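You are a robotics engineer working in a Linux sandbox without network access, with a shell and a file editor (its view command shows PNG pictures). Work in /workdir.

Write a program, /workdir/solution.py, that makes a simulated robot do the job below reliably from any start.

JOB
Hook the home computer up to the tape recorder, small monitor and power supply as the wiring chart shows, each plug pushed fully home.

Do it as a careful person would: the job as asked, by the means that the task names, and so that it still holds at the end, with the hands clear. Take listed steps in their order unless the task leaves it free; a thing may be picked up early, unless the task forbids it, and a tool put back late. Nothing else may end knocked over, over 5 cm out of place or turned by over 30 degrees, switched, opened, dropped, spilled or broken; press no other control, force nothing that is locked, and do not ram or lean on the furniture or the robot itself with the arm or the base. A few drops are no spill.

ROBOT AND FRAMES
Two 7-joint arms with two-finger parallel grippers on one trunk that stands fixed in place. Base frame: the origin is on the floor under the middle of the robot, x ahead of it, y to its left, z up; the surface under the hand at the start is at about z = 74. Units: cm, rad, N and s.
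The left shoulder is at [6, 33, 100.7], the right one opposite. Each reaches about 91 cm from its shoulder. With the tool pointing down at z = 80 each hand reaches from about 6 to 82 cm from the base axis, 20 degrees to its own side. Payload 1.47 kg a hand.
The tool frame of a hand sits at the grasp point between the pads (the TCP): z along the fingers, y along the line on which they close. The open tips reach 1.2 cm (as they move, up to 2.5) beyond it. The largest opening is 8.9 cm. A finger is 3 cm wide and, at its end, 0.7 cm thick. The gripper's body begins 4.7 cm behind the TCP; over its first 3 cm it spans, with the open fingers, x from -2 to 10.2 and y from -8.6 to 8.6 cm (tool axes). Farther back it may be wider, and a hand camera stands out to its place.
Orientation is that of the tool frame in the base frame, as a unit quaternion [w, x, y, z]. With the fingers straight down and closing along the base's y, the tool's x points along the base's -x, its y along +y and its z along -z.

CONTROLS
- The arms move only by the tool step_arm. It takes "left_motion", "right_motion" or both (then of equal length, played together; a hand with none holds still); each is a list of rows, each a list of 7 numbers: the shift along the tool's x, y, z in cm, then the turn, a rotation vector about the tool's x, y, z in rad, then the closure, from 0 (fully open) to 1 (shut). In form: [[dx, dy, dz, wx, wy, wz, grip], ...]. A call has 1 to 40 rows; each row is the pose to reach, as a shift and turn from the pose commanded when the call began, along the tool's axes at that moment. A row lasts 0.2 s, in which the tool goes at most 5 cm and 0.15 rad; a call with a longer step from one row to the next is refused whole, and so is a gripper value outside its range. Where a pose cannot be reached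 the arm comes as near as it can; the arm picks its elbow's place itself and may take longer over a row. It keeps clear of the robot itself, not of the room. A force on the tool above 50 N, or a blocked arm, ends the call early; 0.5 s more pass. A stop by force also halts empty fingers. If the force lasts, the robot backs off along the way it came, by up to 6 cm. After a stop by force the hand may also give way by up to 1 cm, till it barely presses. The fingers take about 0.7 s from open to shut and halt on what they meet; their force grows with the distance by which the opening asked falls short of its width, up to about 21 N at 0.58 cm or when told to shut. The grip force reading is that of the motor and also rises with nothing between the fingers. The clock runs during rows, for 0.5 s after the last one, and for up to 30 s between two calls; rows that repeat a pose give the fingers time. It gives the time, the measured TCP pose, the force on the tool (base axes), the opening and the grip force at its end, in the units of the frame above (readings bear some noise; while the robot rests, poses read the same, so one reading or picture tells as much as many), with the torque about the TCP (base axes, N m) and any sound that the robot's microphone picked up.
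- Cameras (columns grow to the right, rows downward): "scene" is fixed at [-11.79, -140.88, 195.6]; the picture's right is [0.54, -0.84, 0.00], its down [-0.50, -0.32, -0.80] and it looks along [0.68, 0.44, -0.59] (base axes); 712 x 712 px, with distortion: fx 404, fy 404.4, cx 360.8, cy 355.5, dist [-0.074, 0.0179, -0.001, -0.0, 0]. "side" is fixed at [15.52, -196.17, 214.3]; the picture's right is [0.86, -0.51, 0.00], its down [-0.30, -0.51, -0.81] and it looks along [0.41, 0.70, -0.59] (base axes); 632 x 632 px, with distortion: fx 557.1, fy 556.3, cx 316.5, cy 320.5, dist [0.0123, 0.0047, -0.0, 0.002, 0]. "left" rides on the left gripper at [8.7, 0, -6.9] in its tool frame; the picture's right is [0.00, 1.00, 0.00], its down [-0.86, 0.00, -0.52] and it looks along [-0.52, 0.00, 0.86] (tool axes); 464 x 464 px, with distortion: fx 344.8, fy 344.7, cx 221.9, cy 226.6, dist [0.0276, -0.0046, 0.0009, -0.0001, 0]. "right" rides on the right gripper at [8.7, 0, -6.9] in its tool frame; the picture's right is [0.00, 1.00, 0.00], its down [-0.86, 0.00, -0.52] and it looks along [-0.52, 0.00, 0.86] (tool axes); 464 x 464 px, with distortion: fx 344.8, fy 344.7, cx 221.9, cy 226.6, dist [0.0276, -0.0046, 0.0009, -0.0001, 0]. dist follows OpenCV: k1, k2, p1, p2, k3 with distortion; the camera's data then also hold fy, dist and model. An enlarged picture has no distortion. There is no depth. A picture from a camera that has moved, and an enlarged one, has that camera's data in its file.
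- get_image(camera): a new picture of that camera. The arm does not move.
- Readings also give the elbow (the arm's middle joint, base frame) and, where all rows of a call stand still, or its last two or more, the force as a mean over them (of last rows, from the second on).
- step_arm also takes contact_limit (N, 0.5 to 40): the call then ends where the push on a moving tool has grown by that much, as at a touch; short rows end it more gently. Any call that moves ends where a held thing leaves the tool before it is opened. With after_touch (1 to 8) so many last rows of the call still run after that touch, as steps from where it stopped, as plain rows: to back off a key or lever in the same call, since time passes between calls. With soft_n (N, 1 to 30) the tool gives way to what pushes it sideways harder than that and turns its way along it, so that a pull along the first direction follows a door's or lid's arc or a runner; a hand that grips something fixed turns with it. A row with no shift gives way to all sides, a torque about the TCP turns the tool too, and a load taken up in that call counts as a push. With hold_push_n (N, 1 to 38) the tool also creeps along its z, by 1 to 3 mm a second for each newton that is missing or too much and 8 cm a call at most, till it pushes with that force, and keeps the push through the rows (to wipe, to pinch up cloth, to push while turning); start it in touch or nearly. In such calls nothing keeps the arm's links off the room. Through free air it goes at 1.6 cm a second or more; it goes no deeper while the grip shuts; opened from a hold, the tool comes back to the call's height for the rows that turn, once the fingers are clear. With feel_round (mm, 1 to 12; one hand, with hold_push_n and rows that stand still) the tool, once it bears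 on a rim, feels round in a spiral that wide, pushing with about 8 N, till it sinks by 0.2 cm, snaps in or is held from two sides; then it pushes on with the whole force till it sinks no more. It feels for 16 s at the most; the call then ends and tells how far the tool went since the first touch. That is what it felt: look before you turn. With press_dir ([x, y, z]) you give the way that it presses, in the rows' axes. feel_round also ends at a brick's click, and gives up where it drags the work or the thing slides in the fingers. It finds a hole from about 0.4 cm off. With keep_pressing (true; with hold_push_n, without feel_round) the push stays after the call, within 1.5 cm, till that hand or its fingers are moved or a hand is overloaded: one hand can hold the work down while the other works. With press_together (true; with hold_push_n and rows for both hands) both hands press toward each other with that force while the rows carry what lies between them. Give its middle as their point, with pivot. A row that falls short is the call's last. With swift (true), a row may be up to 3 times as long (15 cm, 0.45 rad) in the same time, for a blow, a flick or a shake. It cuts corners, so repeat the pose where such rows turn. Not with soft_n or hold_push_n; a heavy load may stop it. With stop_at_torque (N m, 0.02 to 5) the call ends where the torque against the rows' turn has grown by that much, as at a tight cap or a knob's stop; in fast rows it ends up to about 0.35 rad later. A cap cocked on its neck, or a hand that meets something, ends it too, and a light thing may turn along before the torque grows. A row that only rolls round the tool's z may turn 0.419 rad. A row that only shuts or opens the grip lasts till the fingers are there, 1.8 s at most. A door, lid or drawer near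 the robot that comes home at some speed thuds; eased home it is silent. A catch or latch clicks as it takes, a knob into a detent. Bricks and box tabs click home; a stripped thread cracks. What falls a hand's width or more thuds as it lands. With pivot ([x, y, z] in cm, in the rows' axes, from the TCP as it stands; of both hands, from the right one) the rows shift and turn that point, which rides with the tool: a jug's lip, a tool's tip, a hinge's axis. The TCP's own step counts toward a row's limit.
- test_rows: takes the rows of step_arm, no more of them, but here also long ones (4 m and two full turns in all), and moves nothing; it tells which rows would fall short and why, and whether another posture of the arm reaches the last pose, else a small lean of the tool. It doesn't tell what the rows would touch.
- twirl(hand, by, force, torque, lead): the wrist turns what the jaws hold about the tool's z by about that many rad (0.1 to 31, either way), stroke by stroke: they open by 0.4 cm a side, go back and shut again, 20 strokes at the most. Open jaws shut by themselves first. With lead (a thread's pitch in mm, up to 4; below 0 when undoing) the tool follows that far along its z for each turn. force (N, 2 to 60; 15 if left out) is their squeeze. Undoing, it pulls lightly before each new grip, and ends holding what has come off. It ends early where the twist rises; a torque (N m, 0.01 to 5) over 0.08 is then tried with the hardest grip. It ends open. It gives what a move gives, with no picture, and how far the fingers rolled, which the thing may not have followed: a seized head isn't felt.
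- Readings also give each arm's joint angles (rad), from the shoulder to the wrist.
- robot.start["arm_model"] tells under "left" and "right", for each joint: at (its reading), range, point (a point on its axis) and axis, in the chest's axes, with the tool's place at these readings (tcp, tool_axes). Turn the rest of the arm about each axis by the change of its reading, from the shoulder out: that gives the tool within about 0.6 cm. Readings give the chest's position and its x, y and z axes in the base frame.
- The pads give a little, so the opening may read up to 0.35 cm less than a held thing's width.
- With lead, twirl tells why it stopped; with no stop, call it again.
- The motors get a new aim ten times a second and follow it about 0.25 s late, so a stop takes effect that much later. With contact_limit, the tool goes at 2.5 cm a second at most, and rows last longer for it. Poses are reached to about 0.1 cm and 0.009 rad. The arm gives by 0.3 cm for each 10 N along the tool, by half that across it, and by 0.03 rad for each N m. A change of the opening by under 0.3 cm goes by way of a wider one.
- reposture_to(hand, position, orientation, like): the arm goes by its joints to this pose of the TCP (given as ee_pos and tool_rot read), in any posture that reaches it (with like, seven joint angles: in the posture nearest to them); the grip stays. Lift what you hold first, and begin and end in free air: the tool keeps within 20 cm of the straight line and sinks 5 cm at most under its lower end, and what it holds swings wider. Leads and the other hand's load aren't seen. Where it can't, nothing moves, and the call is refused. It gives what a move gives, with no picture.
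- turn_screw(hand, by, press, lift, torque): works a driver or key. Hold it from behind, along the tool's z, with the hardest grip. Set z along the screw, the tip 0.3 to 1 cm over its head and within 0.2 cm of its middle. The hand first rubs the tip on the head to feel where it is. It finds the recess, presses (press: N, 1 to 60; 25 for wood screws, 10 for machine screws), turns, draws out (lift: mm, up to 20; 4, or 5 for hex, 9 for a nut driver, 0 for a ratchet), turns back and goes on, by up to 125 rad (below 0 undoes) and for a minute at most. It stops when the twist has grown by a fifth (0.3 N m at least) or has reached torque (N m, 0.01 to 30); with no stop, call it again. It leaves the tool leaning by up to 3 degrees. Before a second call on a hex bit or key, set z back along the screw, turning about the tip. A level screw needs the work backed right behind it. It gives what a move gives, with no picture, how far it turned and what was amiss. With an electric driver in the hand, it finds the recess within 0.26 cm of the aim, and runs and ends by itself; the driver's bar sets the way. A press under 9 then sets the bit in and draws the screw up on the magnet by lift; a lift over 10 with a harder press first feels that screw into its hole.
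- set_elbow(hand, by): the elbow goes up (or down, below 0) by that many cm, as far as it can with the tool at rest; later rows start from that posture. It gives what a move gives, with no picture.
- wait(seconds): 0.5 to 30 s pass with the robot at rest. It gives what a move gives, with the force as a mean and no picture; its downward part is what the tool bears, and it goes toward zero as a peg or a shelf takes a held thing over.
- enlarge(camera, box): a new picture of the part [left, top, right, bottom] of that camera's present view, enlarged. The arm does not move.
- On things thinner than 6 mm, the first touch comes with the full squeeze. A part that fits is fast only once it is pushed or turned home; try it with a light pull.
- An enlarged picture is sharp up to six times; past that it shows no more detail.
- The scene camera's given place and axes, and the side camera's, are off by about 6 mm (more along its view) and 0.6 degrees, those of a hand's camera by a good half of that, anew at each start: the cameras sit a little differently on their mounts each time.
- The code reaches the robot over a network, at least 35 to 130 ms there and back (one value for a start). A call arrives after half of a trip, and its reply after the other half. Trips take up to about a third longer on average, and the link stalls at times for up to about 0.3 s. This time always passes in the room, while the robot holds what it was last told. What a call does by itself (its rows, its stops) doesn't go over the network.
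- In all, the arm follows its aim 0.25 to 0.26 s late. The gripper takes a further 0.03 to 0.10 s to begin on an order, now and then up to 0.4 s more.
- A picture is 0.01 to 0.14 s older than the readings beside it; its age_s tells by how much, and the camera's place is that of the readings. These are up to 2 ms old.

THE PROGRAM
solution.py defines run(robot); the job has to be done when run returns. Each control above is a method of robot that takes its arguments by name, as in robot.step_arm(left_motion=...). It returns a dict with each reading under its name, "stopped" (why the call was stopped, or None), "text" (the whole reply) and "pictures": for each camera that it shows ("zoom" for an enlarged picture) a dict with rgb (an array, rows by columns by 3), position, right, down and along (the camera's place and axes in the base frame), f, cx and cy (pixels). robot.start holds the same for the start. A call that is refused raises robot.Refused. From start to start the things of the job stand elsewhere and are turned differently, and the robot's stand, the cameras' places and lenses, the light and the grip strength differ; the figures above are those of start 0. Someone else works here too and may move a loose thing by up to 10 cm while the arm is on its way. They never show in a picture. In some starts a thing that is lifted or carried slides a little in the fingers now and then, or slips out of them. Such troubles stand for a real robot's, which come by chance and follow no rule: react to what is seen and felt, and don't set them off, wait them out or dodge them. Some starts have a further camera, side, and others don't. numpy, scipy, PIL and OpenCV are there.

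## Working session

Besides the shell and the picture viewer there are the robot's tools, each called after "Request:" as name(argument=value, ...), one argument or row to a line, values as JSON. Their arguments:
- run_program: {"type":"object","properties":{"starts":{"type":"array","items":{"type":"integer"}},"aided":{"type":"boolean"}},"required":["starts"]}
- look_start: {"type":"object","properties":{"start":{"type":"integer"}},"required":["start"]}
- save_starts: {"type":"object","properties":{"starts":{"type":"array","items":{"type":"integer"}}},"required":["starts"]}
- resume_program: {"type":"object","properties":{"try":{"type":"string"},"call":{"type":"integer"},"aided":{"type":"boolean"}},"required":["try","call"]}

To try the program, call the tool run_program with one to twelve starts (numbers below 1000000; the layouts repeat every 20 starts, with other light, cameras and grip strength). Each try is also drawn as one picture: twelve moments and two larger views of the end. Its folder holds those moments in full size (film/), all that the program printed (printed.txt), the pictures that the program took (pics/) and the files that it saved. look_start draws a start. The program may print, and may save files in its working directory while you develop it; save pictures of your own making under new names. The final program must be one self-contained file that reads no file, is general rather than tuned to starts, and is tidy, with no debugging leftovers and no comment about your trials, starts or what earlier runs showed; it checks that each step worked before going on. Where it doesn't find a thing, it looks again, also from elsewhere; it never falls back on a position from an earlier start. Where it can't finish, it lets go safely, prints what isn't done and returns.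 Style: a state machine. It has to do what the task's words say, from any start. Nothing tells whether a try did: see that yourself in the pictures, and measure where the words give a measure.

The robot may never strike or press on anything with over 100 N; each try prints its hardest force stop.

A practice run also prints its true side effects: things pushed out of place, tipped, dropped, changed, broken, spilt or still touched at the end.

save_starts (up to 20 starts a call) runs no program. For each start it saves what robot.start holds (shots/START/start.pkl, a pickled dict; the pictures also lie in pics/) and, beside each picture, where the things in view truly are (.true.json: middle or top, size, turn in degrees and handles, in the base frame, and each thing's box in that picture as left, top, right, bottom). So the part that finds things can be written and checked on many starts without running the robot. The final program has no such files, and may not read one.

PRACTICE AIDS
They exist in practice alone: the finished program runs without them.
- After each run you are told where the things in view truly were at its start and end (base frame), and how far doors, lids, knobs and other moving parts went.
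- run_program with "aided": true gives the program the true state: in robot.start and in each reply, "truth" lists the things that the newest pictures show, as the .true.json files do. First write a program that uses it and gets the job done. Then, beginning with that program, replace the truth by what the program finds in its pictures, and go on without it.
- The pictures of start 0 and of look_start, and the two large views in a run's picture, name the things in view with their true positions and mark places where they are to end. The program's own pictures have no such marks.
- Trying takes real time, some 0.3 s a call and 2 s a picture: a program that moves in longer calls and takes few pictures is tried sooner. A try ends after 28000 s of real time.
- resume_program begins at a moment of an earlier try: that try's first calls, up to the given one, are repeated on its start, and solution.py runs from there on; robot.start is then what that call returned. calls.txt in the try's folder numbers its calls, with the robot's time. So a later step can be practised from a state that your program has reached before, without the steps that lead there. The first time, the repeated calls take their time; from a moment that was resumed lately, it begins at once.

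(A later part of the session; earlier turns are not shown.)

```bash
cd /workdir && cat src/50_finding.py src/60_hand.py
```

```text
# --------------------------------------------------------------------------- finding things in pictures

Sighting = namedtuple("Sighting", "pose quality")
GRIP_MIDDLE = -1.5
GRIP_LEEWAY = [0.12, 0.12, 0, 0.05, 0.03, 0.1]


def same_plug(one, other):
    return norm(one.apply([-1.4, 0, 0]) - other.apply([-1.4, 0, 0])) < 1.3


def distinct_plugs(sightings):
    """The sightings with the plainest first, and only one for each place."""
    ranked = sorted(sightings, key=lambda seen: -seen.quality)
    return [seen for k, seen in enumerate(ranked) if not any(same_plug(seen.pose, other.pose) for other in ranked[:k])]


def ring_marks(view, places, clear_within=1.0):
    """For each place: how much it looks like a dark hole in an even collar, and the collar's colour."""
    angles = np.arange(12) * np.pi / 6
    around = np.c_[np.zeros(12), np.cos(angles), np.sin(angles)]
    hole = view.colour_at(places[:, None] + 0.07 * around[::3]).mean((1, 2))
    collar = view.colour_at(places[:, None] + 0.5 * around)
    light = collar.mean(2)
    shown = view.shows(places[:, None] + clear_within * around[::3]).all(1)
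    return shown * (light.mean(1) - 2.5 * light.std(1) - hole), collar.mean(1)


def ring_places(view, table):
    """Places at the sockets' height that look like a free socket, the likeliest first."""
    light, pixels = view.colours.mean(2), []
    for sigma in (1.0, 2.0, 4.0):
        smooth = cv2.GaussianBlur(light, (0, 0), sigma)
        pits = (smooth == cv2.erode(smooth, np.ones((5, 5)))) & (cv2.GaussianBlur(light, (0, 0), 2 * sigma) > smooth + 0.02)
        pixels.append(np.argwhere(pits)[:, ::-1])
    pixels = np.vstack(pixels)
    if not len(pixels):
        return []
    places = view.at_height(pixels, table + SOCKET_HEIGHT)
    within = ((places[:, :2] > WORK_AREA[0]) & (places[:, :2] < WORK_AREA[1])).all(1)
    marks, kept = ring_marks(view, places)[0] * within, []
    for k in np.argsort(-marks)[:40]:
        if marks[k] > 0.03 and all(norm(places[k] - other) > 0.6 for other in kept):
            kept.append(places[k])
    return kept


def device_around(view, ring):
    """Which device a socket belongs to, by the tones around it."""
    collar = ring_marks(view, ring[None])[1][0]
    face = np.median(view.colour_at(ring + [[0, y, z] for y in (-1.5, -1.1, 1.1, 1.5) for z in (-0.5, 0.3)]), 0)
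    above = np.median(view.colour_at(ring + [[0, y, z] for y in (-2, -1, 0, 1) for z in (3.9, 4.4)]), 0)
    if face.mean() < collar.mean() - 0.35:
        return "recorder"
    return "computer" if above.mean() > face.mean() else "monitor"


def device_candidates(views, name, table, filled):
    """Poses at which a device may stand that shows a free socket in one of the views, with their match."""
    edges, guesses = face_outline(name, filled), []
    axes = np.array([attitude(yaw) for yaw in radians(np.arange(-40, 41, 2.5))])
    for ring in (ring for view in views for ring in ring_places(view, table) if device_around(view, ring) == name):
        for y in (y for label, y in SOCKETS[name].items() if label not in filled):
            places = ring - axes @ [0, y, SOCKET_HEIGHT]
            points, ways = places[:, None] + edges[:, :3] @ axes.transpose(0, 2, 1), edges[:, 3:6] @ axes.transpose(0, 2, 1)
            total, count = 0.0, 30.0
            for view in views:
                shown = view.shows(points)
                total = total + (view.edge_strength(points, ways, round(0.15 * view.scale(ring))) * shown).sum(1)
                count = count + shown.sum(1)
            k = np.argmax(total / count)
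            guesses.append(((total / count)[k], Pose(places[k], axes[k])))
    guesses.sort(key=lambda guess: -guess[0])
    return [track_device(views, name, pose, filled) for _, pose in guesses[:3]]


def track_device(views, name, guess, filled):
    return fit(views, lambda eye: face_outline(name, filled), guess, [0.25, 0.25, 0, 0.03, 0, 0], [0.15, 0.06])


def clutter(views, name, pose):
    """How many edges cross the lower front of a device and the table before it, which are both plain."""
    side = DEVICES[name][0] / 2 - 1
    points = pose.apply([[x, y, z] for y in np.arange(-side, side, 0.15)
                         for x, z in ((0, 1.1), (0, 1.8), (0, 3), (-1.5, 0), (-3, 0))])
    strength = np.concatenate([view.edge_strength(points, pose.R[:, 0], 0.06 * view.scale(pose.p))[view.shows(points)]
                               for view in views])
    return strength.mean() if len(strength) else 1.0


class TopView:
    """The free part of the table as seen straight from above, resampled from a view."""
    STEP = 0.125

    def __init__(self, view, z, is_free):
        height, width = view.clear.shape
        reach = view.at_height([[0, 0], [width, 0], [0, height], [width, height]], z)[:, :2]
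        self.low, high = np.maximum(reach.min(0), WORK_AREA[0]), np.minimum(reach.max(0), WORK_AREA[1])
        xs, ys = (np.arange(a, max(a + 8, b), self.STEP) for a, b in zip(self.low, high))
        self.view = view
        self.points = np.stack([*np.meshgrid(xs, ys, indexing="ij"), np.full((len(xs), len(ys)), z)], -1)
        shown = view.shows(self.points)
        self.free = shown & is_free(self.points)
        colours = view.colour_at(self.points)
        cast = np.median(colours[self.free], 0) if self.free.any() else 0.0
        self.tones = np.where(shown[..., None], colours - cast, 0).astype(np.float32)
        light, disc = self.tones.mean(-1), cv2.getStructuringElement(cv2.MORPH_ELLIPSE, (21, 21))
        self.ground = ((cv2.medianBlur(np.clip(light * 60 + 128.5, 0, 255).astype(np.uint8), 41) - 128.0) / 60).astype(np.float32)
        self.lighter = light - np.maximum(self.ground, cv2.morphologyEx(light, cv2.MORPH_OPEN, disc))
        self.darker = np.minimum(self.ground, cv2.morphologyEx(light, cv2.MORPH_CLOSE, disc)) - light

    def evidence(self, colour):
        """From 0 to 1: how much each spot has a lead's colour."""
        red, green, blue = np.moveaxis(self.tones, -1, 0)
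        plain = np.clip((0.45 - np.ptp(self.tones, axis=-1)) / 0.15, 0, 1)
        measure = {"red": (red - green - 0.4) / 0.25, "yellow": (green - blue - 0.4) / 0.25,
                   "white": (self.lighter - 0.04) / 0.1 * plain,
                   "black": (self.darker - 0.3) / 0.3 * plain}[colour]
        evidence = (np.clip(measure, 0, 1) * self.free).astype(np.float32)
        return cv2.morphologyEx(evidence, cv2.MORPH_CLOSE, cv2.getStructuringElement(cv2.MORPH_ELLIPSE, (7, 7)))

    def plug_likeness(self, evidence, middles, yaws):
        """How much each place shows a full body with nothing beside or ahead of it and a lead behind."""
        ahead, left = np.c_[np.cos(yaws), np.sin(yaws)], np.c_[-np.sin(yaws), np.cos(yaws)]
        slant = (middles - self.view.camera.p)[:, :2] / (self.view.camera.p[2] - middles[:, 2:])
        wider = np.hypot(1, (slant * left).sum(1))[:, None]
        longer = 0.6 * np.abs((slant * ahead).sum(1))[:, None]

        def patch(x_range, y_range, end=0, image=evidence):
            xs, ys = (grid.ravel() for grid in np.meshgrid(np.linspace(*x_range, 5), np.linspace(*y_range, 5)))
            spots = middles[:, None, :2] + (xs + end * longer)[..., None] * ahead[:, None] \
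                + (ys * wider)[..., None] * left[:, None]
            return pick(image, (spots - self.low)[..., ::-1] / self.STEP).reshape(-1, 5, 5)

        body = [patch(xs, (-0.4, 0.4)) for xs in ((0.4, 1.2), (-1.2, -0.4))]
        body += [patch((-1, 1), (0.3 * side, 0.5 * side)) for side in (1, -1)]
        around = [patch(xs, (near * side, (near + 0.3) * side), end).mean((1, 2)) for side in (1, -1)
                  for xs, near, end in (((1.7, 2.4), 0.5, 1), ((-1, 1), 1.0, 0), ((-2.8, -1.9), 0.65, -1))]
        around.append(patch((3.1, 4.3), (-0.5, 0.5)).max(1).mean(1))
        lead = patch((-4.3, -2.2), (-0.4, 0.4)).max(1).mean(1)
        step = np.abs(np.subtract(*(patch((-1, 1), (1.3 * side, 2.0 * side), image=self.ground).mean((1, 2)) for side in (1, -1))))
        return np.min([part.mean((1, 2)) for part in body], 0) - 0.3 * np.max(around, 0) \
            - np.mean(around, 0) - 0.4 * (1 - lead) - 1.5 * np.maximum(step - 0.08, 0)

    def plugs(self, colour):
        """The plugs of one colour that lie here, the plainest first."""
        evidence = self.evidence(colour)
        blobs, found = cv2.GaussianBlur(evidence, (0, 0), 0.55 / self.STEP), []
        steps = np.arange(-0.6, 0.7, 0.15)
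        trials = np.array(list(itertools.product(steps, steps, [0], radians(np.arange(-180, 180, 10)))))
        for _ in range(8):
            peak = np.unravel_index(np.argmax(blobs), blobs.shape)
            if blobs[peak] < 0.4:
                break
            middles = self.points[peak] + trials[:, :3]
            likeness = self.plug_likeness(evidence, middles, trials[:, 3])
            blobs[norm(self.points - self.points[peak], axis=-1) < 1.5] = 0
            k = np.argmax(likeness)
            guess = Pose(middles[k] + 1.3 * heading(trials[k, 3]), attitude(trials[k, 3]))
            if likeness[k] > 0.2 and self.shows_plug(guess):
                pose, match = fit_plug(self.view, colour, guess, [0.25, 0.12, 0, 0.1, 0, 0], [0.12, 0.05])
                if match > 0.2:
                    found.append(Sighting(pose, likeness[k] + 2 * match))
        return distinct_plugs(found)

    def shows_plug(self, pose):
        return self.view.shows(pose.apply([[x, 0, 0] for x in (2, 0, -2.8, -5)])).all()


def fit_plug(view, colour, guess, spread, blurs, with_pin=True):
    return fit([view], lambda eye: plug_outline(colour, eye, with_pin), guess, spread, blurs)


def find_wall(view, recorder):
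    """Where the wall stands that the table ends at, to the left of the recorder, or None."""
    xs, ys = recorder.p[0] + np.arange(-18, 24, 0.5), recorder.p[1] + np.arange(9, 30, 0.1)
    points = np.stack([*np.meshgrid(xs, ys), np.full((len(ys), len(xs)), recorder.p[2])], -1)
    shown = view.shows(points)
    strength = view.edge_strength(points, np.array([1.0, 0, 0]), 1.0)
    steady = np.array([np.percentile(row[seen], 25) if seen.sum() > 30 else 0 for row, seen in zip(strength, shown)])
    if steady.max() < 0.1:
        return None
    return ys[np.argmax(steady > 0.6 * steady.max())] + 1.2


def refit_plug(view, colour, guess, spread, rolls=(0,), with_pin=True):
    """A close fit from several starts, since shadows and the plug's own edges make false matches."""
    starts = [guess @ Pose([x, 0, 0], attitude(roll=radians(roll))) for x in (-0.35, 0, 0.35) for roll in rolls]
    fits = [fit_plug(view, colour, start, spread, [0.04, 0.02], with_pin) for start in starts]
    return max(fits, key=lambda found: found[1])


def gripped_plug(view, colour, guess, table):
    """The pose of a plug just gripped on the table. The squeeze may have rolled, turned and tipped it."""
    pose, match = refit_plug(view, colour, guess, GRIP_LEEWAY, (-24, -12, 0, 12, 24))
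    angles = radians(np.arange(0, 360, 60))
    corners = pose.apply([[x, radius * np.cos(a), radius * np.sin(a)] for x, radius in BODY for a in angles])
    middle = pose.apply([-1.4, 0, 0])
    return pose.shifted(view.at_height(view.project(middle), middle[2] + table - corners[:, 2].min()) - middle), match


def held_plug(view, colour, expected):
    """The pose of a carried plug. The pull of its lead may have pitched it in the fingers."""
    pose, match = refit_plug(view, colour, expected, GRIP_LEEWAY)
    middle = np.array([GRIP_MIDDLE, 0, 0])
    starts = [expected @ Pose(middle - axes @ middle, axes) for axes in (attitude(pitch=radians(a)) for a in (-14, -8, 8, 14))]
    pitched, better = max((refit_plug(view, colour, start, GRIP_LEEWAY) for start in starts), key=lambda found: found[1])
    return (pitched, better) if better > match + 0.035 and abs(pitched.pitch - pose.pitch) > radians(3.5) else (pose, match)


def find_socket(view, socket, colour):
    """The place of the free socket for this colour's pin near where it is expected, or None."""
    spots = socket.apply([[x, y, 0] for x in np.arange(-1.2, 1.3, 0.08) for y in np.arange(-0.8, 0.85, 0.08)])
    marks = ring_marks(view, spots, 0.3)[0]
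    if marks.max() < 0.1:
        return None
    guess = Pose(spots[marks > 0.8 * marks.max()].mean(0), socket.R)
    fits = {radius: fit([view], lambda eye: ring_outline(radius), guess, [0.1, 0.06, 0, 0, 0, 0], [0.04, 0.015])
            for radius in {radius for _, radius in PINS.values()}}
    radius = max(fits, key=lambda radius: fits[radius][1])
    pose, match = fits[radius]
    return pose.p if radius == PINS[colour][1] and match > 0.25 else None


def seated_plug(view, socket, colour):
    """The pose of the plug that sticks in a socket, home or not, or None."""
    for out in (0.2, 1.0):
        pose, match = refit_plug(view, colour, socket.shifted(-out * socket.R[:, 0]), [0.15, 0.12, 0, 0.02, 0, 0.1],
                                 (-20, 0, 20), with_pin=False)
        if match > 0.33:
            return pose
    return None
# --------------------------------------------------------------------------- the hands

class Hand:
    """One arm with its gripper and its camera. All hands share the robot's latest readings."""

    def __init__(self, robot, name, readings):
        self.robot, self.name, self.readings = robot, name, readings
        self.side = 1 if name == "left" else -1
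        chest = Pose(readings["chest position"], np.array(readings["chest axes"]).T)
        self.arm = ArmModel(readings["arm_model"][name], chest, self.side)
        self.aim, self.closure = self.pose, 0.0
        self.mount_error = Pose(np.zeros(3), np.eye(3))
        self.lens = self._raw_view(readings["pictures"][name])

    @property
    def pose(self):
        w, x, y, z = self.readings[f"{self.name}_tool_rot"]
        return Pose(self.readings[f"{self.name}_ee_pos"], Rotation.from_quat([x, y, z, w]).as_matrix())

    @property
    def force(self):
        return np.array(self.readings[f"{self.name}_ft_force"])

    @property
    def joints(self):
        return np.array(self.readings[f"{self.name}_joint angles"])

    @property
    def opening(self):
        return self.readings[f"{self.name}_grip_width"]

    def move(self, *goals, stride=3.0, rest=0, guard=None):
        """Go through goals in straight lines; guard (N) stops at a touch. Tells whether it got there."""
        poses = [self.aim]
        for goal in goals or [self.aim]:
            poses += poses[-1].line_to(goal, stride)
        poses = poses[1:] + poses[-1:] * rest
        options = {} if guard is None else {"contact_limit": guard}
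        for first in range(0, len(poses), 40):
            part, back = poses[first:first + 40], self.aim.inverse()
            rows = [[*map(float, step.p), *map(float, turn_vector(step.R)), self.closure]
                    for step in (back @ pose for pose in part)]
            self.readings.update(self.robot.step_arm(**{f"{self.name}_motion": rows}, **options))
            self.aim, load = part[-1], norm(self.force)
            if self.readings["stopped"] or norm(self.pose.p - self.aim.p) > 0.5 + 0.07 * load \
                    or norm(turn_vector(self.pose.R.T @ self.aim.R)) > 0.04 + 0.003 * load:
                self.aim = self.pose
                return False
        return True

    def set_opening(self, opening):
        self.closure = float(np.clip(1 - opening / FULL_OPENING, 0, 1))
        self.move(rest=3)

    def corrected(self, goal, gain=1.0):
        """The aim that takes up the difference between goal and where the tool has come to rest."""
        spin = turn_vector(goal.R @ self.pose.R.T)
        return Pose(self.aim.p + gain * (goal.p - self.pose.p), turn(0.7 * gain * spin) @ self.aim.R)

    def settle(self, goal, tolerance):
        for _ in range(3):
            if norm(goal.p - self.pose.p) < tolerance or norm(self.force) > 5:
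                break
            self.move(self.corrected(goal, 0.8), rest=1)

    def swing(self, goal, joints):
        """Go by the joints to goal, in this posture. Tells whether it got there."""
        x, y, z, w = map(float, Rotation.from_matrix(goal.R).as_quat())
        try:
            self.readings.update(self.robot.reposture_to(
                hand=self.name, position=goal.p.tolist(), orientation=[w, x, y, z], like=joints.tolist()))
        except self.robot.Refused:
            return False
        arrived = not self.readings["stopped"] and norm(self.pose.p - goal.p) < 0.5
        self.aim = goal if arrived else self.pose
        return arrived

    def _raw_view(self, picture):
        """The picture with its camera in the tool's frame, at the place that the robot gives."""
        view = View(picture)
        view.camera = self.pose.inverse() @ view.camera
        return view

    def view(self, picture):
        """The picture with its camera at the true place, and the fingers marked as hiding the rest."""
        view = self._raw_view(picture)
        view.camera = self.mount_error @ view.camera
        for corners in finger_corners(self.opening):
            view.cover(corners)
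        view.camera = self.pose @ view.camera
        return view

    def calibrate(self, picture):
        """Find how the camera sits on its mount from where it shows the open fingertips."""
        views = [self.lens, self._raw_view(picture)]
        seen, match = fit(views, finger_outline, Pose(np.zeros(3), np.eye(3)),
                          [0.25, 0.25, 0.3, 0.005, 0.005, 0.005], [0.2, 0.08, 0.03])
        if match > 0.45:
            self.mount_error = seen.inverse()
        return match > 0.45

    def picture(self):
        return self.robot.get_image(camera=self.name)["pictures"][self.name]

    def look(self):
        return self.view(self.picture())

    def zoom(self, point, radius):
        """An enlarged view of what lies within radius of point."""
        point = (self.pose @ self.mount_error).inverse().apply(point)
        size = self.lens.clear.shape[0] - 1
        half = int(np.clip(radius * self.lens.scale(point), size / 12, size / 2))
        column, row = (int(np.clip(value, half, size - half)) for value in self.lens.project(point))
        reply = self.robot.enlarge(camera=self.name, box=[column - half, row - half, column + half, row + half])
        return self.view(reply["pictures"]["zoom"])
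```

```bash
cd /workdir && cat src/70_scene.py src/80_planning.py; cat dev/footer.py
```

```text
# --------------------------------------------------------------------------- what is known of the table

def side_by_side(row):
    """Whether none of these sightings of devices stands before or in another."""
    return all(abs(row[one].pose.p[1] - row[other].pose.p[1]) > (DEVICES[one][0] + DEVICES[other][0]) / 2 - 2
               for one, other in itertools.combinations(row, 2))


class Scene:
    """The devices, the loose plugs and the filled sockets as last seen."""

    def __init__(self, table):
        self.table, self.seen_wall = table, None
        self.devices, self.filled = {}, set()
        self.trust = dict.fromkeys(DEVICES, 0.0)
        self.plugs = {colour: [] for colour in PINS}
        self.doubted = {colour: [] for colour in PINS}

    def reset(self, table):
        """Take a new height of the table; the plugs have to be found again."""
        for name in self.devices:
            self.shift(name, (table - self.table) * UP)
        self.table, self.plugs = table, {colour: [] for colour in PINS}

    def shift(self, name, by):
        self.devices[name] = self.devices[name].shifted(by)

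    @property
    def wall(self):
        """Where the wall on the left stands. Till it is seen, it is taken to be close."""
        if self.seen_wall is not None:
            return self.seen_wall
        return max(NEAREST_WALL, self.devices["recorder"].p[1] + 13) if "recorder" in self.devices else NEAREST_WALL

    def socket(self, link):
        return self.devices[link.device] @ Pose([0, SOCKETS[link.device][link.label], SOCKET_HEIGHT], np.eye(3))

    def filled_labels(self, name):
        return [link.label for link in self.filled if link.device == name]

    def row(self):
        """Roughly the middle of the computer's front; with no device found, the middle of the work area."""
        beside = {"computer": 0.0, "recorder": 24.0, "monitor": -38.0}
        places = (self.devices[name].p - [0, y, 0] for name, y in beside.items() if name in self.devices)
        return next(places, np.r_[np.mean(WORK_AREA, 0), self.table])

    def obstacles(self):
        """Boxes (frame, low corner, high corner) round the devices, the supply and the plugs in place."""
        boxes = [(pose, [0, -DEVICES[name][0] / 2, 0], [DEVICES[name][1], DEVICES[name][0] / 2, DEVICES[name][2] + 0.2])
                 for name, pose in self.devices.items()]
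        if "computer" in self.devices:
            boxes.append((self.devices["computer"], [0.5, -27, 0], [22, -16.5, 9]))
        if "monitor" in self.devices:
            boxes.append((self.devices["monitor"], [-1.5, -10, 1], [0, -4, 5]))
        return boxes + [(self.socket(link), [-4, -0.7, -0.7], [0, 0.7, 0.7]) for link in self.filled]

    def gap(self, points):
        """The least distance from these points to the wall and the obstacles; negative inside them."""
        gaps = [self.wall - points[:, 1].max()]
        for pose, low, high in self.obstacles():
            local = pose.inverse().apply(points)
            gaps.append(np.maximum(low - local, local - high).max(1).min())
        return min(gaps)

    def is_free(self, points):
        """Which points lie on the open table in front of the devices."""
        free = (points[..., 1] < self.wall - 0.5) & (points[..., 0] < self.row()[0] + 3)
        for name, pose in self.devices.items():
            local = pose.inverse().apply(points)
            free &= (local[..., 0] < -0.6) | (np.abs(local[..., 1]) > DEVICES[name][0] / 2 + 9)
        return free

    def _in_view(self, views, name):
        if name not in self.devices:
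            return False
        front = self.devices[name].apply(face_outline(name, self.filled_labels(name))[:, :3])
        return max(view.shows(front).sum() for view in views) >= 45

    def track_devices(self, views, names=DEVICES):
        """Refine the poses of the devices that these views show about where they were."""
        for name in names:
            if self._in_view(views, name):
                pose, match = track_device(views, name, self.devices[name], self.filled_labels(name))
                if match > 0.27 and self._rings_show(views, name, pose):
                    self.devices[name] = pose

    def find_devices(self, views):
        """Look for the devices anew, and keep the best finds that stand side by side."""
        rows = [dict(pair for pair in zip(DEVICES, row) if pair[1] is not None)
                for row in itertools.product(*(self._sightings(views, name) for name in DEVICES))]
        best = max(filter(side_by_side, rows), default=None, key=lambda row: sum(seen.quality for seen in row.values()))
        if best is not None:
            self.devices = {name: seen.pose for name, seen in best.items()}
            self.trust = {name: best[name].quality if name in best else 0.0 for name in DEVICES}

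    def _sightings(self, views, name):
        """Where a device may stand. A new find counts only with an end in view, as the sockets look alike."""
        filled, width, in_view = self.filled_labels(name), DEVICES[name][0], self._in_view(views, name)
        ends = [[[0, side * (width / 2 + beyond), z] for z in (1, 5) for beyond in (-1, 1)] for side in (1, -1)]
        found = [(pose, match) for pose, match in device_candidates(views, name, self.table, filled)
                 if any(view.shows(pose.apply(ends)).all(1).any() for view in views)]
        if in_view:
            pose, match = track_device(views, name, self.devices[name], filled)
            found.append((pose, match + 0.04))
        found = [Sighting(pose, match - 2 * clutter(views, name, pose)) for pose, match in found
                 if self._rings_show(views, name, pose)]
        found = [seen for seen in found if seen.quality > 0.27]
        if name in self.devices:
            found.append(Sighting(self.devices[name], self.trust[name] * (0.6 if in_view else 1.0)))
        return found if filled else found + [None]

    def trusts(self, name):
        return self.trust[name] > 0.2

    def _rings_show(self, views, name, pose):
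        """Whether most of the free sockets in view are seen where this pose puts them."""
        seen = []
        for label, y in SOCKETS[name].items():
            spots = pose.apply([[0, y + dy, SOCKET_HEIGHT + dz] for dy in (0, -0.12, 0.12) for dz in (0, -0.12, 0.12)])
            showing = [view for view in views if view.shows(spots + [0, 0.7, 0]).all() and view.shows(spots - [0, 0.7, 0]).all()]
            if showing and label not in self.filled_labels(name):
                seen.append(max(ring_marks(view, spots)[0].max() for view in showing) > 0.05)
        return not seen or np.mean(seen) > 0.6

    def note_wall(self, view):
        if "recorder" in self.devices:
            self.seen_wall = find_wall(view, self.devices["recorder"]) or self.seen_wall

    def note_plugs(self, view, colours, fading=0.6):
        """Note the loose plugs that a view shows. Older sightings in its field lose that much quality."""
        for link in self.filled:
            view.cover(self.socket(link).apply(box([-4, -0.8, -0.7], [0, 0.8, 0.7])))
        top = TopView(view, self.table + AXIS_HEIGHT, self.is_free)
        for colour in colours:
            new = [Sighting(pose, quality - 0.3 * self.doubts(colour, pose)) for pose, quality in top.plugs(colour)]
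            old = [Sighting(pose, quality - fading * top.shows_plug(pose)) for pose, quality in self.plugs[colour]]
            self.plugs[colour] = distinct_plugs(new + [plug for plug in old if plug.quality > 0.7])

    def doubts(self, colour, pose):
        """How often a plug seen at this place could not be taken."""
        return sum(same_plug(pose, other) for other in self.doubted[colour])

    def forget_plug(self, colour, pose):
        self.plugs[colour] = [plug for plug in self.plugs[colour] if not same_plug(plug.pose, pose)]

    def doubt_plug(self, colour, pose):
        self.doubted[colour].append(pose)
        self.forget_plug(colour, pose)

    def empty_links(self, colour):
        return [link for link in CHART if link.colour == colour and link not in self.filled]

    def loose_plugs(self, colour):
        return self.plugs[colour][:len(self.empty_links(colour))]

    def knows(self, colour):
        """Whether the loose plugs of a lead and the devices that they go to have all been plainly seen."""
        links = self.empty_links(colour)
        return all(self.trusts(link.device) for link in links) and \
            sum(plug.quality > 1.2 for plug in self.plugs[colour]) >= len(links)

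    def plug_for(self, link):
        """The loose plug for a link, so chosen that its lead does not cross itself; or None."""
        links, plugs = self.empty_links(link.colour), [plug.pose for plug in self.loose_plugs(link.colour)]
        if not plugs or not all(self.trusts(other.device) for other in links):
            return None
        if len(plugs) == 1:
            nearest = min(links, key=lambda other: abs(self.socket(other).p[1] - plugs[0].p[1]))
            return plugs[0] if link == nearest else None
        leftmost = max(links, key=lambda other: self.socket(other).p[1])
        return (max if link == leftmost else min)(plugs, key=lambda plug: plug.p[1])

    def overhang(self, link):
        """From 0 to 1: how squarely the lead would hang from this socket over a loose plug of another."""
        if link.device not in self.devices:
            return 1.0
        places = [self.socket(link).inverse().apply(plug.pose.apply([-1.4, 0, 0]))
                  for colour in PINS if colour != link.colour for plug in self.loose_plugs(colour)]
        return max((max(0, 1 - abs(y) / 5) * np.clip(1 + x / 22, 0, 1) for x, y, _ in places), default=0.0)
# --------------------------------------------------------------------------- grips and postures

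class Grip(namedtuple("Grip", "tilt yaw roll opening ahead")):
    """How the fingers meet a lying plug; ahead is how far its body's front stands out before them."""

    def merit(self):
        """Less than 1 by as much as the fingers are askew."""
        return 1 - 0.6 * abs(np.sin(self.yaw)) - abs(self.tilt - 0.05) - abs(self.roll) - 0.1 * self.ahead

    def tool(self):
        """The tool's pose in the plug's frame, with the lowest corner of the tips on the table."""
        behind = self.ahead + FINGER_HALF_WIDTH * np.cos(self.tilt) + FINGER_REACH * np.sin(self.tilt)
        level = tool_pose([-1.4, 0, 0] + (1.4 - behind) * heading(self.yaw), self.tilt, self.yaw, self.roll)
        up = attitude(self.yaw, 0, self.roll)[:, 2]
        lowest = level.apply(fingertips(self.opening))[:, 2].min()
        return level.shifted(-up * (AXIS_HEIGHT + lowest) / up[2])

    def held(self):
        """The plug's pose in the tool's frame once the pads have turned it their way."""
        return self.tool().inverse() @ Pose([-1.4, 0, 0] + 1.4 * heading(self.yaw), attitude(self.yaw, 0, self.roll))


Plan = namedtuple("Plan", "hand grip lean direct place")
LEANS = radians([-65, -55, -42, -28, -12, 10, 25, 40])
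HOVER, HIGH = 9.0, 16.0

# Rounds of looking along the row: how far back from it, the hand's tilt in degrees, how far aside.
VIEWPOINTS = [(24, 12, 0), (24, -6, 0), (14, 4, -9), (34, 14, 7)]


def grips_for(link):
    """Grips with which a plug can go straight into this socket.

    Upright fingers hold most of the plug. The monitor is tall, so there the hand has to lean back
    to keep the gripper's body off it.
    """
    tilts = (21,) if link.device == "monitor" else (3, 10, 18)
    return [Grip(radians(tilt), radians(yaw), 0.0, 2.5 + abs(yaw) / 45, 0.35 if tilt < 15 else 0.25)
            for yaw in (0, 12, -12, 24, -24) for tilt in tilts]


def rescue_grips():
    """Grips that only serve to lay an awkwardly lying plug somewhere better."""
    return [Grip(radians(tilt), radians(yaw + about), radians(roll), 2.2 + abs(yaw) / 35, ahead)
            for roll in (0, 8, -8, 15, -15) for yaw in (0, 15, -15, 35, -35)
            for tilt, ahead in ((14, -0.2), (25, -0.2), (0, -0.2), (14, 0.7)) for about in (0, 180)]


class Planner:
    """Chooses hands, grips and postures that keep off the joints' limits, the wall and the devices."""

    def __init__(self, scene, hands):
        self.scene, self.hands = scene, hands

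    def other(self, hand):
        return next(other for other in self.hands if other is not hand)

    def home(self, hand):
        """Where the wrist has room to turn right round."""
        return tool_pose([34, 25 * hand.side, self.scene.table + 33], radians(8))

    def parking(self, hand):
        y = -34 if hand.side < 0 else min(self.scene.wall - 16, 40)
        return tool_pose([32, y, self.scene.table + 34], radians(8), radians(-10 * hand.side))

    def clearance(self, hand, joints):
        """The least distance of the arm and its gripper from the wall, the things and the table."""
        links, tool = hand.arm.links(joints)
        hull = tool.apply(gripper_hull(hand.opening))
        return min(self.scene.gap(links) - LINK_RADIUS, self.scene.gap(hull), hull[:, 2].min() - self.scene.table - 5)

    def room(self, hand, postures):
        """How easy the tightest posture is: 1 is ample, 0 is at a joint's limit or too near something."""
        if postures is None:
            return -np.inf
        least = 1.0
        for joints in postures:
            links = hand.arm.links(joints)[0]
            least = min(least, hand.arm.spare(joints), (links[0, 2] - LOWEST_ELBOW) / 5,
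                        (self.scene.gap(links[:4]) - LINK_RADIUS - 1.5) / 5, (self.scene.gap(links[4:]) - LINK_RADIUS - 0.3) / 2)
        return least

    def posture(self, hand, goal):
        """Joint angles for a pose in free air: with room, and near those that the arm has."""
        postures = [joints for joints in (hand.arm.solve(goal, lean, hand.joints) for lean in LEANS) if joints is not None]
        return max(postures, default=None,
                   key=lambda joints: min(self.room(hand, [joints]), 0.6) - 0.1 * norm(joints - hand.joints))

    def route(self, hand, goal, joints):
        """The stops (pose, posture) on a way to goal by the joints that keeps clear of things, or None."""
        home = self.home(hand)
        leans = [hand.arm.lean(hand.arm.frames(posture)[0]) for posture in (hand.joints, joints)]
        stops = [(home, hand.arm.solve(home, lean, hand.joints)) for lean in leans]
        stops = [stop for stop in stops if stop[1] is not None]
        best, best_way = -np.inf, None
        for way in ([], stops[:1], stops[1:], stops):
            postures = [hand.joints] + [posture for _, posture in way] + [joints]
            passed = np.vstack([np.linspace(a, b, 14)[1:] for a, b in zip(postures, postures[1:])])[:-1]
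            least = min(3.0, *(self.clearance(hand, posture) for posture in passed)) - 0.2 * len(way)
            if least > best:
                best, best_way = least, way + [(goal, joints)]
        return best_way if best > min(0.0, self.clearance(hand, hand.joints) - 0.5) else None

    def elbow_room(self, point, but=None):
        """The distance from a point on the table to the nearest loose plug, but for one; 4 at most."""
        plugs = [plug.pose for plugs in self.scene.plugs.values() for plug in plugs if plug.pose is not but]
        return min([4.0] + [norm(plug.apply([x, 0, 0]) - point) for plug in plugs for x in (0, -3, -6)])

    def bare_places(self):
        """Places on the table before the monitor, those far from the plugs first."""
        places = self.scene.devices["monitor"].apply([[-x, y, 0] for x in (7, 10) for y in (0, 4, 8)])
        return sorted(places, key=lambda place: -self.elbow_room(place))

    def laying_place(self, link, plug, attempt):
        """A place where a plug can lie handily in front of its socket; each attempt prefers another."""
        socket = self.scene.socket(link)
        places = [Pose(socket.apply([-x, y, AXIS_HEIGHT - SOCKET_HEIGHT]), socket.R) for y in (0, -1.5, 1.5) for x in (5.5, 8)]
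        first = (attempt - 1) % len(places)
        return max(places[first:] + places[:first],
                   key=lambda place: min(2 * norm(place.p - plug.p), self.elbow_room(place.apply([-1.4, 0, 0]), plug)))

    def plan(self, link, plug, barred, attempt):
        """The best way to take a lying plug to its socket, else to a better place; None if there is none."""
        socket, place = self.scene.socket(link), self.laying_place(link, plug, attempt)
        for direct, grips in ((True, grips_for(link)), (False, rescue_grips())):
            grips = [grip for grip in grips if grip not in barred and self.fits(plug @ grip.tool(), grip)]
            best, best_plan = 0.1, None
            for grip in sorted(grips, key=Grip.merit, reverse=True)[:15]:
                start = plug @ grip.tool()
                if direct:
                    end = socket @ grip.held().inverse()
                    path = [end.shifted(-5 * socket.R[:, 0] + 2 * UP), end.shifted(socket.R[:, 0]), end.shifted([-4, 0, 9])]
                else:
                    end = self.laying_pose(place, plug, grip)
                    path = [end.shifted(4 * UP), end, end.shifted(HOVER * UP)]
                for hand, lean in itertools.product(self.hands, LEANS):
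                    across = max(0, *(-hand.side * (pose.p[1] - 6) for pose in (start, end)))
                    merit = grip.merit() - 0.02 * across
                    if merit <= best or (hand.name, lean) in barred:
                        continue
                    joints = hand.arm.solve(start.shifted(HIGH * UP), lean, hand.joints)
                    if joints is None or self.room(hand, [joints]) < 0:
                        continue
                    room = self.room(hand, hand.arm.follow(joints, [start, start.shifted(4 * UP), *path]))
                    merit = (merit - 0.02 * norm(joints - hand.joints)) * np.clip(2 * room, 0, 1)
                    if merit > best:
                        best, best_plan = merit, Plan(hand, grip, lean, direct, place)
            if best_plan:
                return best_plan
        return None

    def fits(self, tool, grip):
        """Whether the gripper is clear of things at this pose, with its camera on the robot's side."""
        return tool.R[1, 1] > 0.25 and self.scene.gap(tool.apply(gripper_hull(grip.opening))) > 0.6

    @staticmethod
    def laying_pose(place, plug, grip):
        """The tool's pose that lays a plug at place, turned toward its way as far as the wrist may."""
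        start = plug @ grip.tool()
        yaw = wrap(plug.yaw + grip.yaw)
        wanted = wrap(place.yaw - yaw) if np.cos(grip.yaw) > 0 else np.clip(wrap(place.yaw - yaw - np.pi), -1.0 - yaw, 1.0 - yaw)
        middle = Pose(plug.apply([-1.4, 0, 0]), np.eye(3))
        return Pose(place.apply([-1.4, 0, 0]), attitude(wanted)) @ middle.inverse() @ start




# ---- DEV ONLY
import pickle as _pk, time as _tm, os as _os, traceback as _tb
np.set_printoptions(precision=2, suppress=True, linewidth=200)
_LIMIT, _RETRIES = 800, 22
_LOG = open('log.txt', 'w'); _print = print
def print(*a, **k): _print(*a, **k, file=_LOG, flush=True)
_D = {'truth': {}, 'n': 0, 'calls': 0, 'job': None}
_NAMES = {'recorder': 'tape recorder', 'computer': 'home computer', 'monitor': 'small monitor'}
class _Spy:
    def __init__(self, robot):
        self._r = robot; self.Refused = robot.Refused; self.start = dict(robot.start); self._note(self.start)
    def _note(self, rep):
        by = {}
        for t in rep.get('truth') or []: by.setdefault(t['name'], []).append(t)
        _D['now'] = rep.get('truth')
        for k, v in by.items(): _D['truth'][k] = v
    def __getattr__(self, name):
        f = getattr(self._r, name)
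        def g(**kw):
            _D['calls'] += 1
            try: rep = f(**kw)
            except self.Refused as e:
                print('   REFUSED', name, str(e)[:300]); raise
            self._note(rep)
            extra = [l for l in rep['text'].split('\n') if l and not l.startswith(('left', 'right', 'chest', 'clock', 'truth'))]
            if name in ('step_arm', 'reposture_to'):
                h = kw.get('hand') or ('left' if 'left_motion' in kw else 'right')
                print('   #%d %s %s %s p %s F %s w %.2f/%.0f %s %s' % (_D['calls'], name[:4], h[0], len(kw.get(h + '_motion', [])) or np.round(rep[h + '_joint angles'], 1), np.array(rep[h + '_ee_pos']), np.array(rep[h + '_ft_force']), rep[h + '_grip_width'], rep[h + '_gripper_force'], (rep['stopped'] or '').split(';')[0], [e for e in extra if not e.startswith('stopped')] or ''))
            return rep
        return g
def _tplugs(col):
    return [Pose(np.array(t['centre']) + attitude(radians(t['yaw'] + 90), radians(t['tilt'] - 90))[:, 0] * (3.8 - t['size'][2] / 2), attitude(radians(t['yaw'] + 90), radians(t['tilt'] - 90))) for t in _D['truth'].get(col + ' plug', [])]
def _tdev(n):
    for t in _D['truth'].get(_NAMES[n], []):
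        yw = radians(t['yaw'] + 90)
        return Pose(np.array([*t['centre'][:2], 74.]) - heading(yw) * (t['size'][1] / 2 - (0.7 if n == 'monitor' else 0)), attitude(yw))
def _fmt(P, T=None):
    if P is None: return 'None'
    s = '%s %.1f' % (P.p, np.degrees(P.yaw))
    if isinstance(T, list): T = min(T, key=lambda t: norm(t.p - P.p), default=None)
    if T is not None: s += ' (err %s %.1f%s)' % (T.inverse().apply(P.p), np.degrees(wrap(P.yaw - T.yaw)), ' tp %.0f' % np.degrees(T.pitch) if abs(T.pitch) > 0.01 else '')
    return s
def _wrap(owner, name, after):
    g = globals() if owner is None else None
    f = g[name] if g else getattr(owner, name)
    def w(*a, **k):
        t = _tm.process_time(); r = f(*a, **k); after(r, _tm.process_time() - t, *a, **k); return r
    if g: g[name] = w
    else: setattr(owner, name, w)
def _keep(view, dt, hand, picture):
    j = _D['job']
    with open('v%03d.pkl' % _D['n'], 'wb') as f:
        _pk.dump(dict(pic={k: v for k, v in picture.items()}, hand=hand.name, tool=(hand.pose.p, hand.pose.R), mount=(hand.mount_error.p, hand.mount_error.R), opening=hand.opening,
                      truth=_D['truth'], state=_D.get('state'), link=j and j.link and tuple(j.link), call=_D['calls'],
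                      held=j and j.held and (j.held.p, j.held.R), plug=j and j.plug and (j.plug.p, j.plug.R),
                      devices=j and {k: (v.p, v.R) for k, v in j.scene.devices.items()}, filled=j and [tuple(l) for l in j.scene.filled]), f)
    print('   v%03d' % _D['n'], end=''); _D['n'] += 1
_wrap(Hand, 'view', _keep)
_wrap(Hand, 'calibrate', lambda r, dt, h, p: print('   calib', h.name, r, h.mount_error.p))
_wrap(Scene, 'find_devices', lambda r, dt, s, *a: print('   devices %.1fs' % dt, '; '.join(n[:3] + ' ' + _fmt(p, _tdev(n)) + ' q%.2f' % s.trust[n] for n, p in s.devices.items())))
_wrap(Scene, 'track_devices', lambda r, dt, s, *a: print('   track', [_fmt(p, _tdev(n)) for n, p in s.devices.items() if n == _D['job'].link.device]))
_wrap(Scene, 'note_wall', lambda r, dt, s, *a: print('   wall', s.seen_wall))
_wrap(Scene, 'note_plugs', lambda r, dt, s, v, cols, **k: [s.plugs[c] and print('   plugs %.1fs' % dt, c, '; '.join(_fmt(p.pose, _tplugs(c)) + ' q%.2f' % p.quality for p in s.plugs[c])) for c in sorted(cols)])
_wrap(Planner, 'plan', lambda r, dt, *a: print('   plan %.1fs' % dt, r and (r.hand.name, np.degrees(r.grip[:3]).round(), r.grip[3:], round(np.degrees(r.lean)), r.direct)))
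_wrap(Planner, 'route', lambda r, dt, s, h, g, j: (r is None or len(r) > 1) and print('   route', h.name, g.p, r and len(r)))
_D['quiet'] = False
_hp = held_plug
def held_plug(*a):
    _D['quiet'] = True; r = _hp(*a); _D['quiet'] = False; return r
for _n in ('refit_plug', 'held_plug'): _wrap(None, _n, lambda r, dt, v, c, g, *a, **k: _D['quiet'] or print('   refit %.1fs' % dt, _fmt(r[0], _tplugs(c)), 'm %.2f' % r[1], 'shift', g.inverse().apply(r[0].p), 'pitch %.1f roll %.0f' % (np.degrees(r[0].pitch), np.degrees(np.arctan2(r[0].R[2, 1], r[0].R[2, 2])))))
_wrap(Job, 'note_hold', lambda r, dt, j, p: r or print('   BADHOLD pitch %.1f gap %.2f' % (np.degrees(p.pitch), j.scene.gap((j.socket @ j.held.inverse()).apply(gripper_hull(1.4))))))
def _ring(r, dt, v, s, c):
    l = _D['job'].link; T = _tdev(l.device)
    print('   ring', r, r is not None and s.inverse().apply(r), 'true err', T and r is not None and T.inverse().apply(r) - [0, SOCKETS[l.device][l.label], 3])
_wrap(None, 'find_socket', _ring)
_wrap(None, 'seated_plug', lambda r, dt, v, s, c: print('   seated', r and s.inverse().apply(r.p)))
def _state(name):
    f = getattr(Job, name)
    def w(self):
        _D['job'] = self; _D['state'] = name
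        print(name.upper(), self.link and '/'.join(self.link), 'call', _D['calls'], 't %.0f' % self.readings['clock'], 'rt %.0f' % (_tm.time() - _D['t0']))
        if name != 'finish' and (_D['calls'] > _LIMIT or sum(self.attempts.values()) - len(self.attempts) > _RETRIES): print('DEV ABORT'); return State.FINISH
        r = f(self)
        if name in ('aim', 'grasp') and self.held is not None: print('   held', _fmt(self.hand.pose @ self.held, _tplugs(self.link.colour)))
        if name == 'verify' and _tdev(self.link.device):
            S = _tdev(self.link.device) @ Pose([0, SOCKETS[self.link.device][self.link.label], 3], np.eye(3))
            print('   TRUE gap', [S.inverse().apply(p.p) for p in _tplugs(self.link.colour) if norm(p.p - S.p) < 4], 'home', self.link in self.home)
        return r
    setattr(Job, name, w)
for _s in State:
    if _s is not State.DONE: _state(_s.name.lower())
_run = run
def run(robot):
    _D['t0'] = _tm.time()
    try: _run(_Spy(robot))
    except Exception: print(_tb.format_exc()); _print(_tb.format_exc()[-600:])
    j = _D['job']; _print('home', len(j.home & j.scene.filled), 'attempts', sum(j.attempts.values()), 'calls', _D['calls'])
    print('END calls', _D['calls'], 'rt %.0f' % (_tm.time() - _D['t0']))
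```

Request:
run_program(
  starts=[120,121,122,135,136,137,138,139,124,125,130,132],
  aided=true,
)

```text
start 120: the program ran to its end; ended at 611 s after 271 calls; force stops 0; side effects: none; picture: runs/012_start120/film.png
truly, at the start (base frame, cm): white lead middle [50.6, 25.8, 74.3]; white plug middle [59.2, 31.2, 74.6], turned -91.0 degrees; white plug middle [58.4, 20.8, 74.6], turned -82.0 degrees; red lead middle [49.3, 28.8, 74.3]; red plug middle [62.3, 36.9, 74.6], turned -105.0 degrees; red plug middle [55.0, 16.0, 74.6], turned -98.0 degrees; yellow lead middle [45.0, -6.0, 74.3]; yellow plug middle [58.0, 6.9, 74.6], turned -102.0 degrees; yellow plug middle [51.3, -23.3, 74.6], turned -102.0 degrees; black lead middle [57.4, -8.0, 74.4]; black plug middle [61.4, 0.5, 74.6], turned -90.0 degrees; power supply middle [80.5, -11.5, 78.5], turned -90.0 degrees; small monitor middle [75.7, -30.1, 84.5], turned -100.0 degrees
truly, at the end (base frame, cm): white lead middle [59.7, 25.8, 76.1]; white plug middle [67.3, 31.4, 77.0], turned -90.0 degrees; white plug middle [68.3, 20.5, 77.0], turned -90.0 degrees; red lead middle [58.6, 25.4, 75.4]; red plug middle [67.3, 37.4, 77.0], turned -90.0 degrees; red plug middle [68.3, 13.5, 77.0], turned -90.0 degrees; yellow lead middle [56.2, -6.8, 75.2]; yellow plug middle [68.1, 6.5, 77.0], turned -91.0 degrees; yellow plug middle [65.2, -22.1, 77.0], turned -99.0 degrees; black lead middle [60.0, -7.4, 75.0]; black plug middle [68.1, -0.5, 77.0], turned -90.0 degrees; tape recorder middle [79.3, 34.5, 77.3], turned -90.0 degrees; power supply middle [80.5, -11.5, 78.5], turned -90.0 degrees; small monitor middle [75.7, -30.1, 84.5], turned -100.0 degrees; home computer middle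 [79.8, 10.0, 77.5], turned -90.0 degrees
home 7 attempts 9 calls 271

start 121: the program ran to its end; ended at 594 s after 258 calls; force stops 0; side effects: none; picture: runs/012_start121/film.png
truly, at the start (base frame, cm): white lead middle [38.6, 30.4, 74.3]; white plug middle [47.9, 34.2, 74.6], turned -104.0 degrees; white plug middle [45.0, 22.6, 74.6], turned -104.0 degrees; red lead middle [32.6, 21.9, 74.2]; red plug middle [37.8, 36.1, 74.6], turned -71.0 degrees; red plug middle [45.4, 13.8, 74.6], turned -71.0 degrees; yellow lead middle [33.5, -6.4, 74.3]; yellow plug middle [45.6, 7.4, 74.6], turned -99.0 degrees; yellow plug middle [40.9, -23.3, 74.6], turned -99.0 degrees; black lead middle [45.7, -9.1, 74.4]; black plug middle [49.3, -0.4, 74.6], turned -87.0 degrees; small monitor middle [67.1, -28.6, 84.5], turned -93.0 degrees; power supply middle [68.9, -11.6, 78.5], turned -87.0 degrees; tape recorder middle [69.1, 35.8, 77.3], turned -88.0 degrees; home computer middle [68.3, 10.4, 77.5], turned -89.0 degrees
truly, at the end (base frame, cm): white lead middle [48.9, 26.6, 76.1]; white plug middle [57.2, 32.5, 77.0], turned -88.0 degrees; white plug middle [56.7, 20.7, 77.0], turned -89.0 degrees; red lead middle [47.9, 26.1, 75.4]; red plug middle [57.1, 38.5, 77.0], turned -89.0 degrees; red plug middle [56.8, 13.8, 77.0], turned -89.0 degrees; yellow lead middle [45.8, -7.2, 75.2]; yellow plug middle [56.7, 6.8, 77.0], turned -89.0 degrees; yellow plug middle [55.7, -21.8, 77.0], turned -93.0 degrees; black lead middle [48.6, -7.7, 75.0]; black plug middle [56.7, -0.2, 77.0], turned -89.0 degrees; power supply middle [68.9, -11.6, 78.5], turned -87.0 degrees; tape recorder middle [69.1, 35.8, 77.3], turned -88.0 degrees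; home computer middle [68.3, 10.4, 77.5], turned -89.0 degrees; small monitor middle [67.1, -28.6, 84.5], turned -93.0 degrees
home 7 attempts 9 calls 258

start 122: the simulator could not run this start; take another

start 135: the simulator could not run this start; take another

start 136: the program ran to its end; ended at 609 s after 277 calls; force stops 0; side effects: none; picture: runs/012_start136/film.png
truly, at the start (base frame, cm): white lead middle [30.9, 31.0, 74.3]; white plug middle [38.9, 37.1, 74.6], turned -89.0 degrees; white plug middle [39.1, 25.1, 74.6], turned -89.0 degrees; red lead middle [27.5, 28.8, 74.3]; red plug middle [33.9, 42.5, 74.6], turned -76.0 degrees; red plug middle [39.7, 19.7, 74.6], turned -76.0 degrees; yellow lead middle [24.2, -1.3, 74.3]; yellow plug middle [28.1, 16.6, 74.6], turned -70.0 degrees; yellow plug middle [38.8, -12.5, 74.6], turned -70.0 degrees; black lead middle [33.7, -4.3, 74.4]; black plug middle [37.1, 4.4, 74.6], turned -87.0 degrees; tape recorder middle [59.3, 39.5, 77.3], turned -90.0 degrees; power supply middle [56.9, -6.4, 78.5], turned -87.0 degrees; home computer middle [59.8, 15.0, 77.5], turned -90.0 degrees; small monitor middle [58.8, -23.5, 84.5], turned -90.0 degrees
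truly, at the end (base frame, cm): white lead middle [39.7, 30.8, 76.1]; white plug middle [47.3, 36.5, 77.0], turned -90.0 degrees; white plug middle [48.3, 25.5, 77.0], turned -90.0 degrees; red lead middle [38.6, 30.5, 75.4]; red plug middle [47.3, 42.5, 77.0], turned -91.0 degrees; red plug middle [48.3, 18.5, 77.0], turned -90.0 degrees; yellow lead middle [37.4, -2.7, 75.4]; yellow plug middle [48.1, 11.5, 77.0], turned -90.0 degrees; yellow plug middle [47.1, -17.3, 76.9], turned -89.0 degrees; black lead middle [38.0, -2.2, 74.9]; black plug middle [48.1, 4.5, 76.9], turned -89.0 degrees; power supply middle [56.9, -6.4, 78.5], turned -87.0 degrees; tape recorder middle [59.3, 39.5, 77.3], turned -90.0 degrees; home computer middle [59.8, 15.0, 77.5], turned -90.0 degrees; small monitor middle [58.8, -23.5, 84.5], turned -90.0 degrees
home 7 attempts 10 calls 277

start 137: the simulator could not run this start; take another

start 138: the simulator could not run this start; take another

start 139: the simulator could not run this start; take another

start 124: the program ran to its end; ended at 602 s after 285 calls; force stops 0; side effects: none; picture: runs/012_start124/film.png
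truly, at the start (base frame, cm): white lead middle [38.1, 18.8, 74.3]; white plug middle [46.4, 24.5, 74.6], turned -92.0 degrees; white plug middle [46.0, 12.5, 74.6], turned -92.0 degrees; red lead middle [45.4, 33.3, 74.3]; red plug middle [55.9, 44.1, 74.6], turned -95.0 degrees; red plug middle [53.8, 20.7, 74.6], turned -95.0 degrees; yellow lead middle [39.9, -0.9, 74.3]; yellow plug middle [54.1, 12.6, 74.6], turned -108.0 degrees; yellow plug middle [44.8, -16.9, 74.6], turned -108.0 degrees; black lead middle [47.4, -8.0, 74.4]; black plug middle [51.4, 0.5, 74.6], turned -90.0 degrees; tape recorder middle [69.3, 34.5, 77.3], turned -90.0 degrees; power supply middle [70.5, -11.5, 78.5], turned -90.0 degrees
truly, at the end (base frame, cm): white lead middle [49.5, 26.2, 75.9]; white plug middle [57.4, 31.5, 77.0], turned -90.0 degrees; white plug middle [57.9, 20.9, 77.0], turned -92.0 degrees; red lead middle [48.2, 25.8, 75.4]; red plug middle [57.4, 37.5, 77.0], turned -90.0 degrees; red plug middle [57.8, 13.9, 77.0], turned -91.0 degrees; yellow lead middle [47.1, -9.0, 75.2]; yellow plug middle [57.4, 6.9, 77.0], turned -92.0 degrees; yellow plug middle [57.0, -21.8, 77.0], turned -91.0 degrees; black lead middle [49.6, -7.3, 75.0]; black plug middle [57.2, -0.1, 76.9], turned -91.0 degrees; tape recorder middle [69.3, 34.5, 77.3], turned -90.0 degrees; power supply middle [70.5, -11.5, 78.5], turned -90.0 degrees; home computer middle [69.1, 10.1, 77.5], turned -91.0 degrees; small monitor middle [68.6, -28.2, 84.5], turned -91.0 degrees
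home 7 attempts 10 calls 285

start 125: the simulator could not run this start; take another

start 130: the simulator could not run this start; take another

start 132: the simulator could not run this start; take another
```

```bash
cd /workdir && ls -d runs/012* && for d in runs/012*; do echo $d $(ls $d | wc -l) $(ls $d | grep -v '^v[0-9]' | tr '\n' ' '); done; df -h /workdir | tail -1; du -sh runs; free -m; python3 dev/seq.py 'runs/012*'
```

```text
runs/012_start120
runs/012_start121
runs/012_start122
runs/012_start124
runs/012_start125
runs/012_start130
runs/012_start132
runs/012_start135
runs/012_start136
runs/012_start137
runs/012_start138
runs/012_start139
runs/012_start120 86 calls.txt film film.png log.txt pics printed.txt solution.py
runs/012_start121 82 calls.txt film film.png log.txt pics printed.txt solution.py
runs/012_start122 15 log.txt pics printed.txt solution.py
runs/012_start124 85 calls.txt film film.png log.txt pics printed.txt solution.py
runs/012_start125 12 log.txt pics printed.txt solution.py
runs/012_start130 9 log.txt pics printed.txt solution.py
runs/012_start132 9 log.txt pics printed.txt solution.py
runs/012_start135 12 log.txt pics printed.txt solution.py
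runs/012_start136 95 calls.txt film film.png log.txt pics printed.txt solution.py
runs/012_start137 12 log.txt pics printed.txt solution.py
runs/012_start138 12 log.txt pics printed.txt solution.py
runs/012_start139 12 log.txt pics printed.txt solution.py
/dev/vda        252G  3.8G   78G   5% /
2.3G	runs
               total        used        free      shared  buff/cache   available
Mem:            3991         267        3826          13          43        3724
Swap:              0           0           0
```

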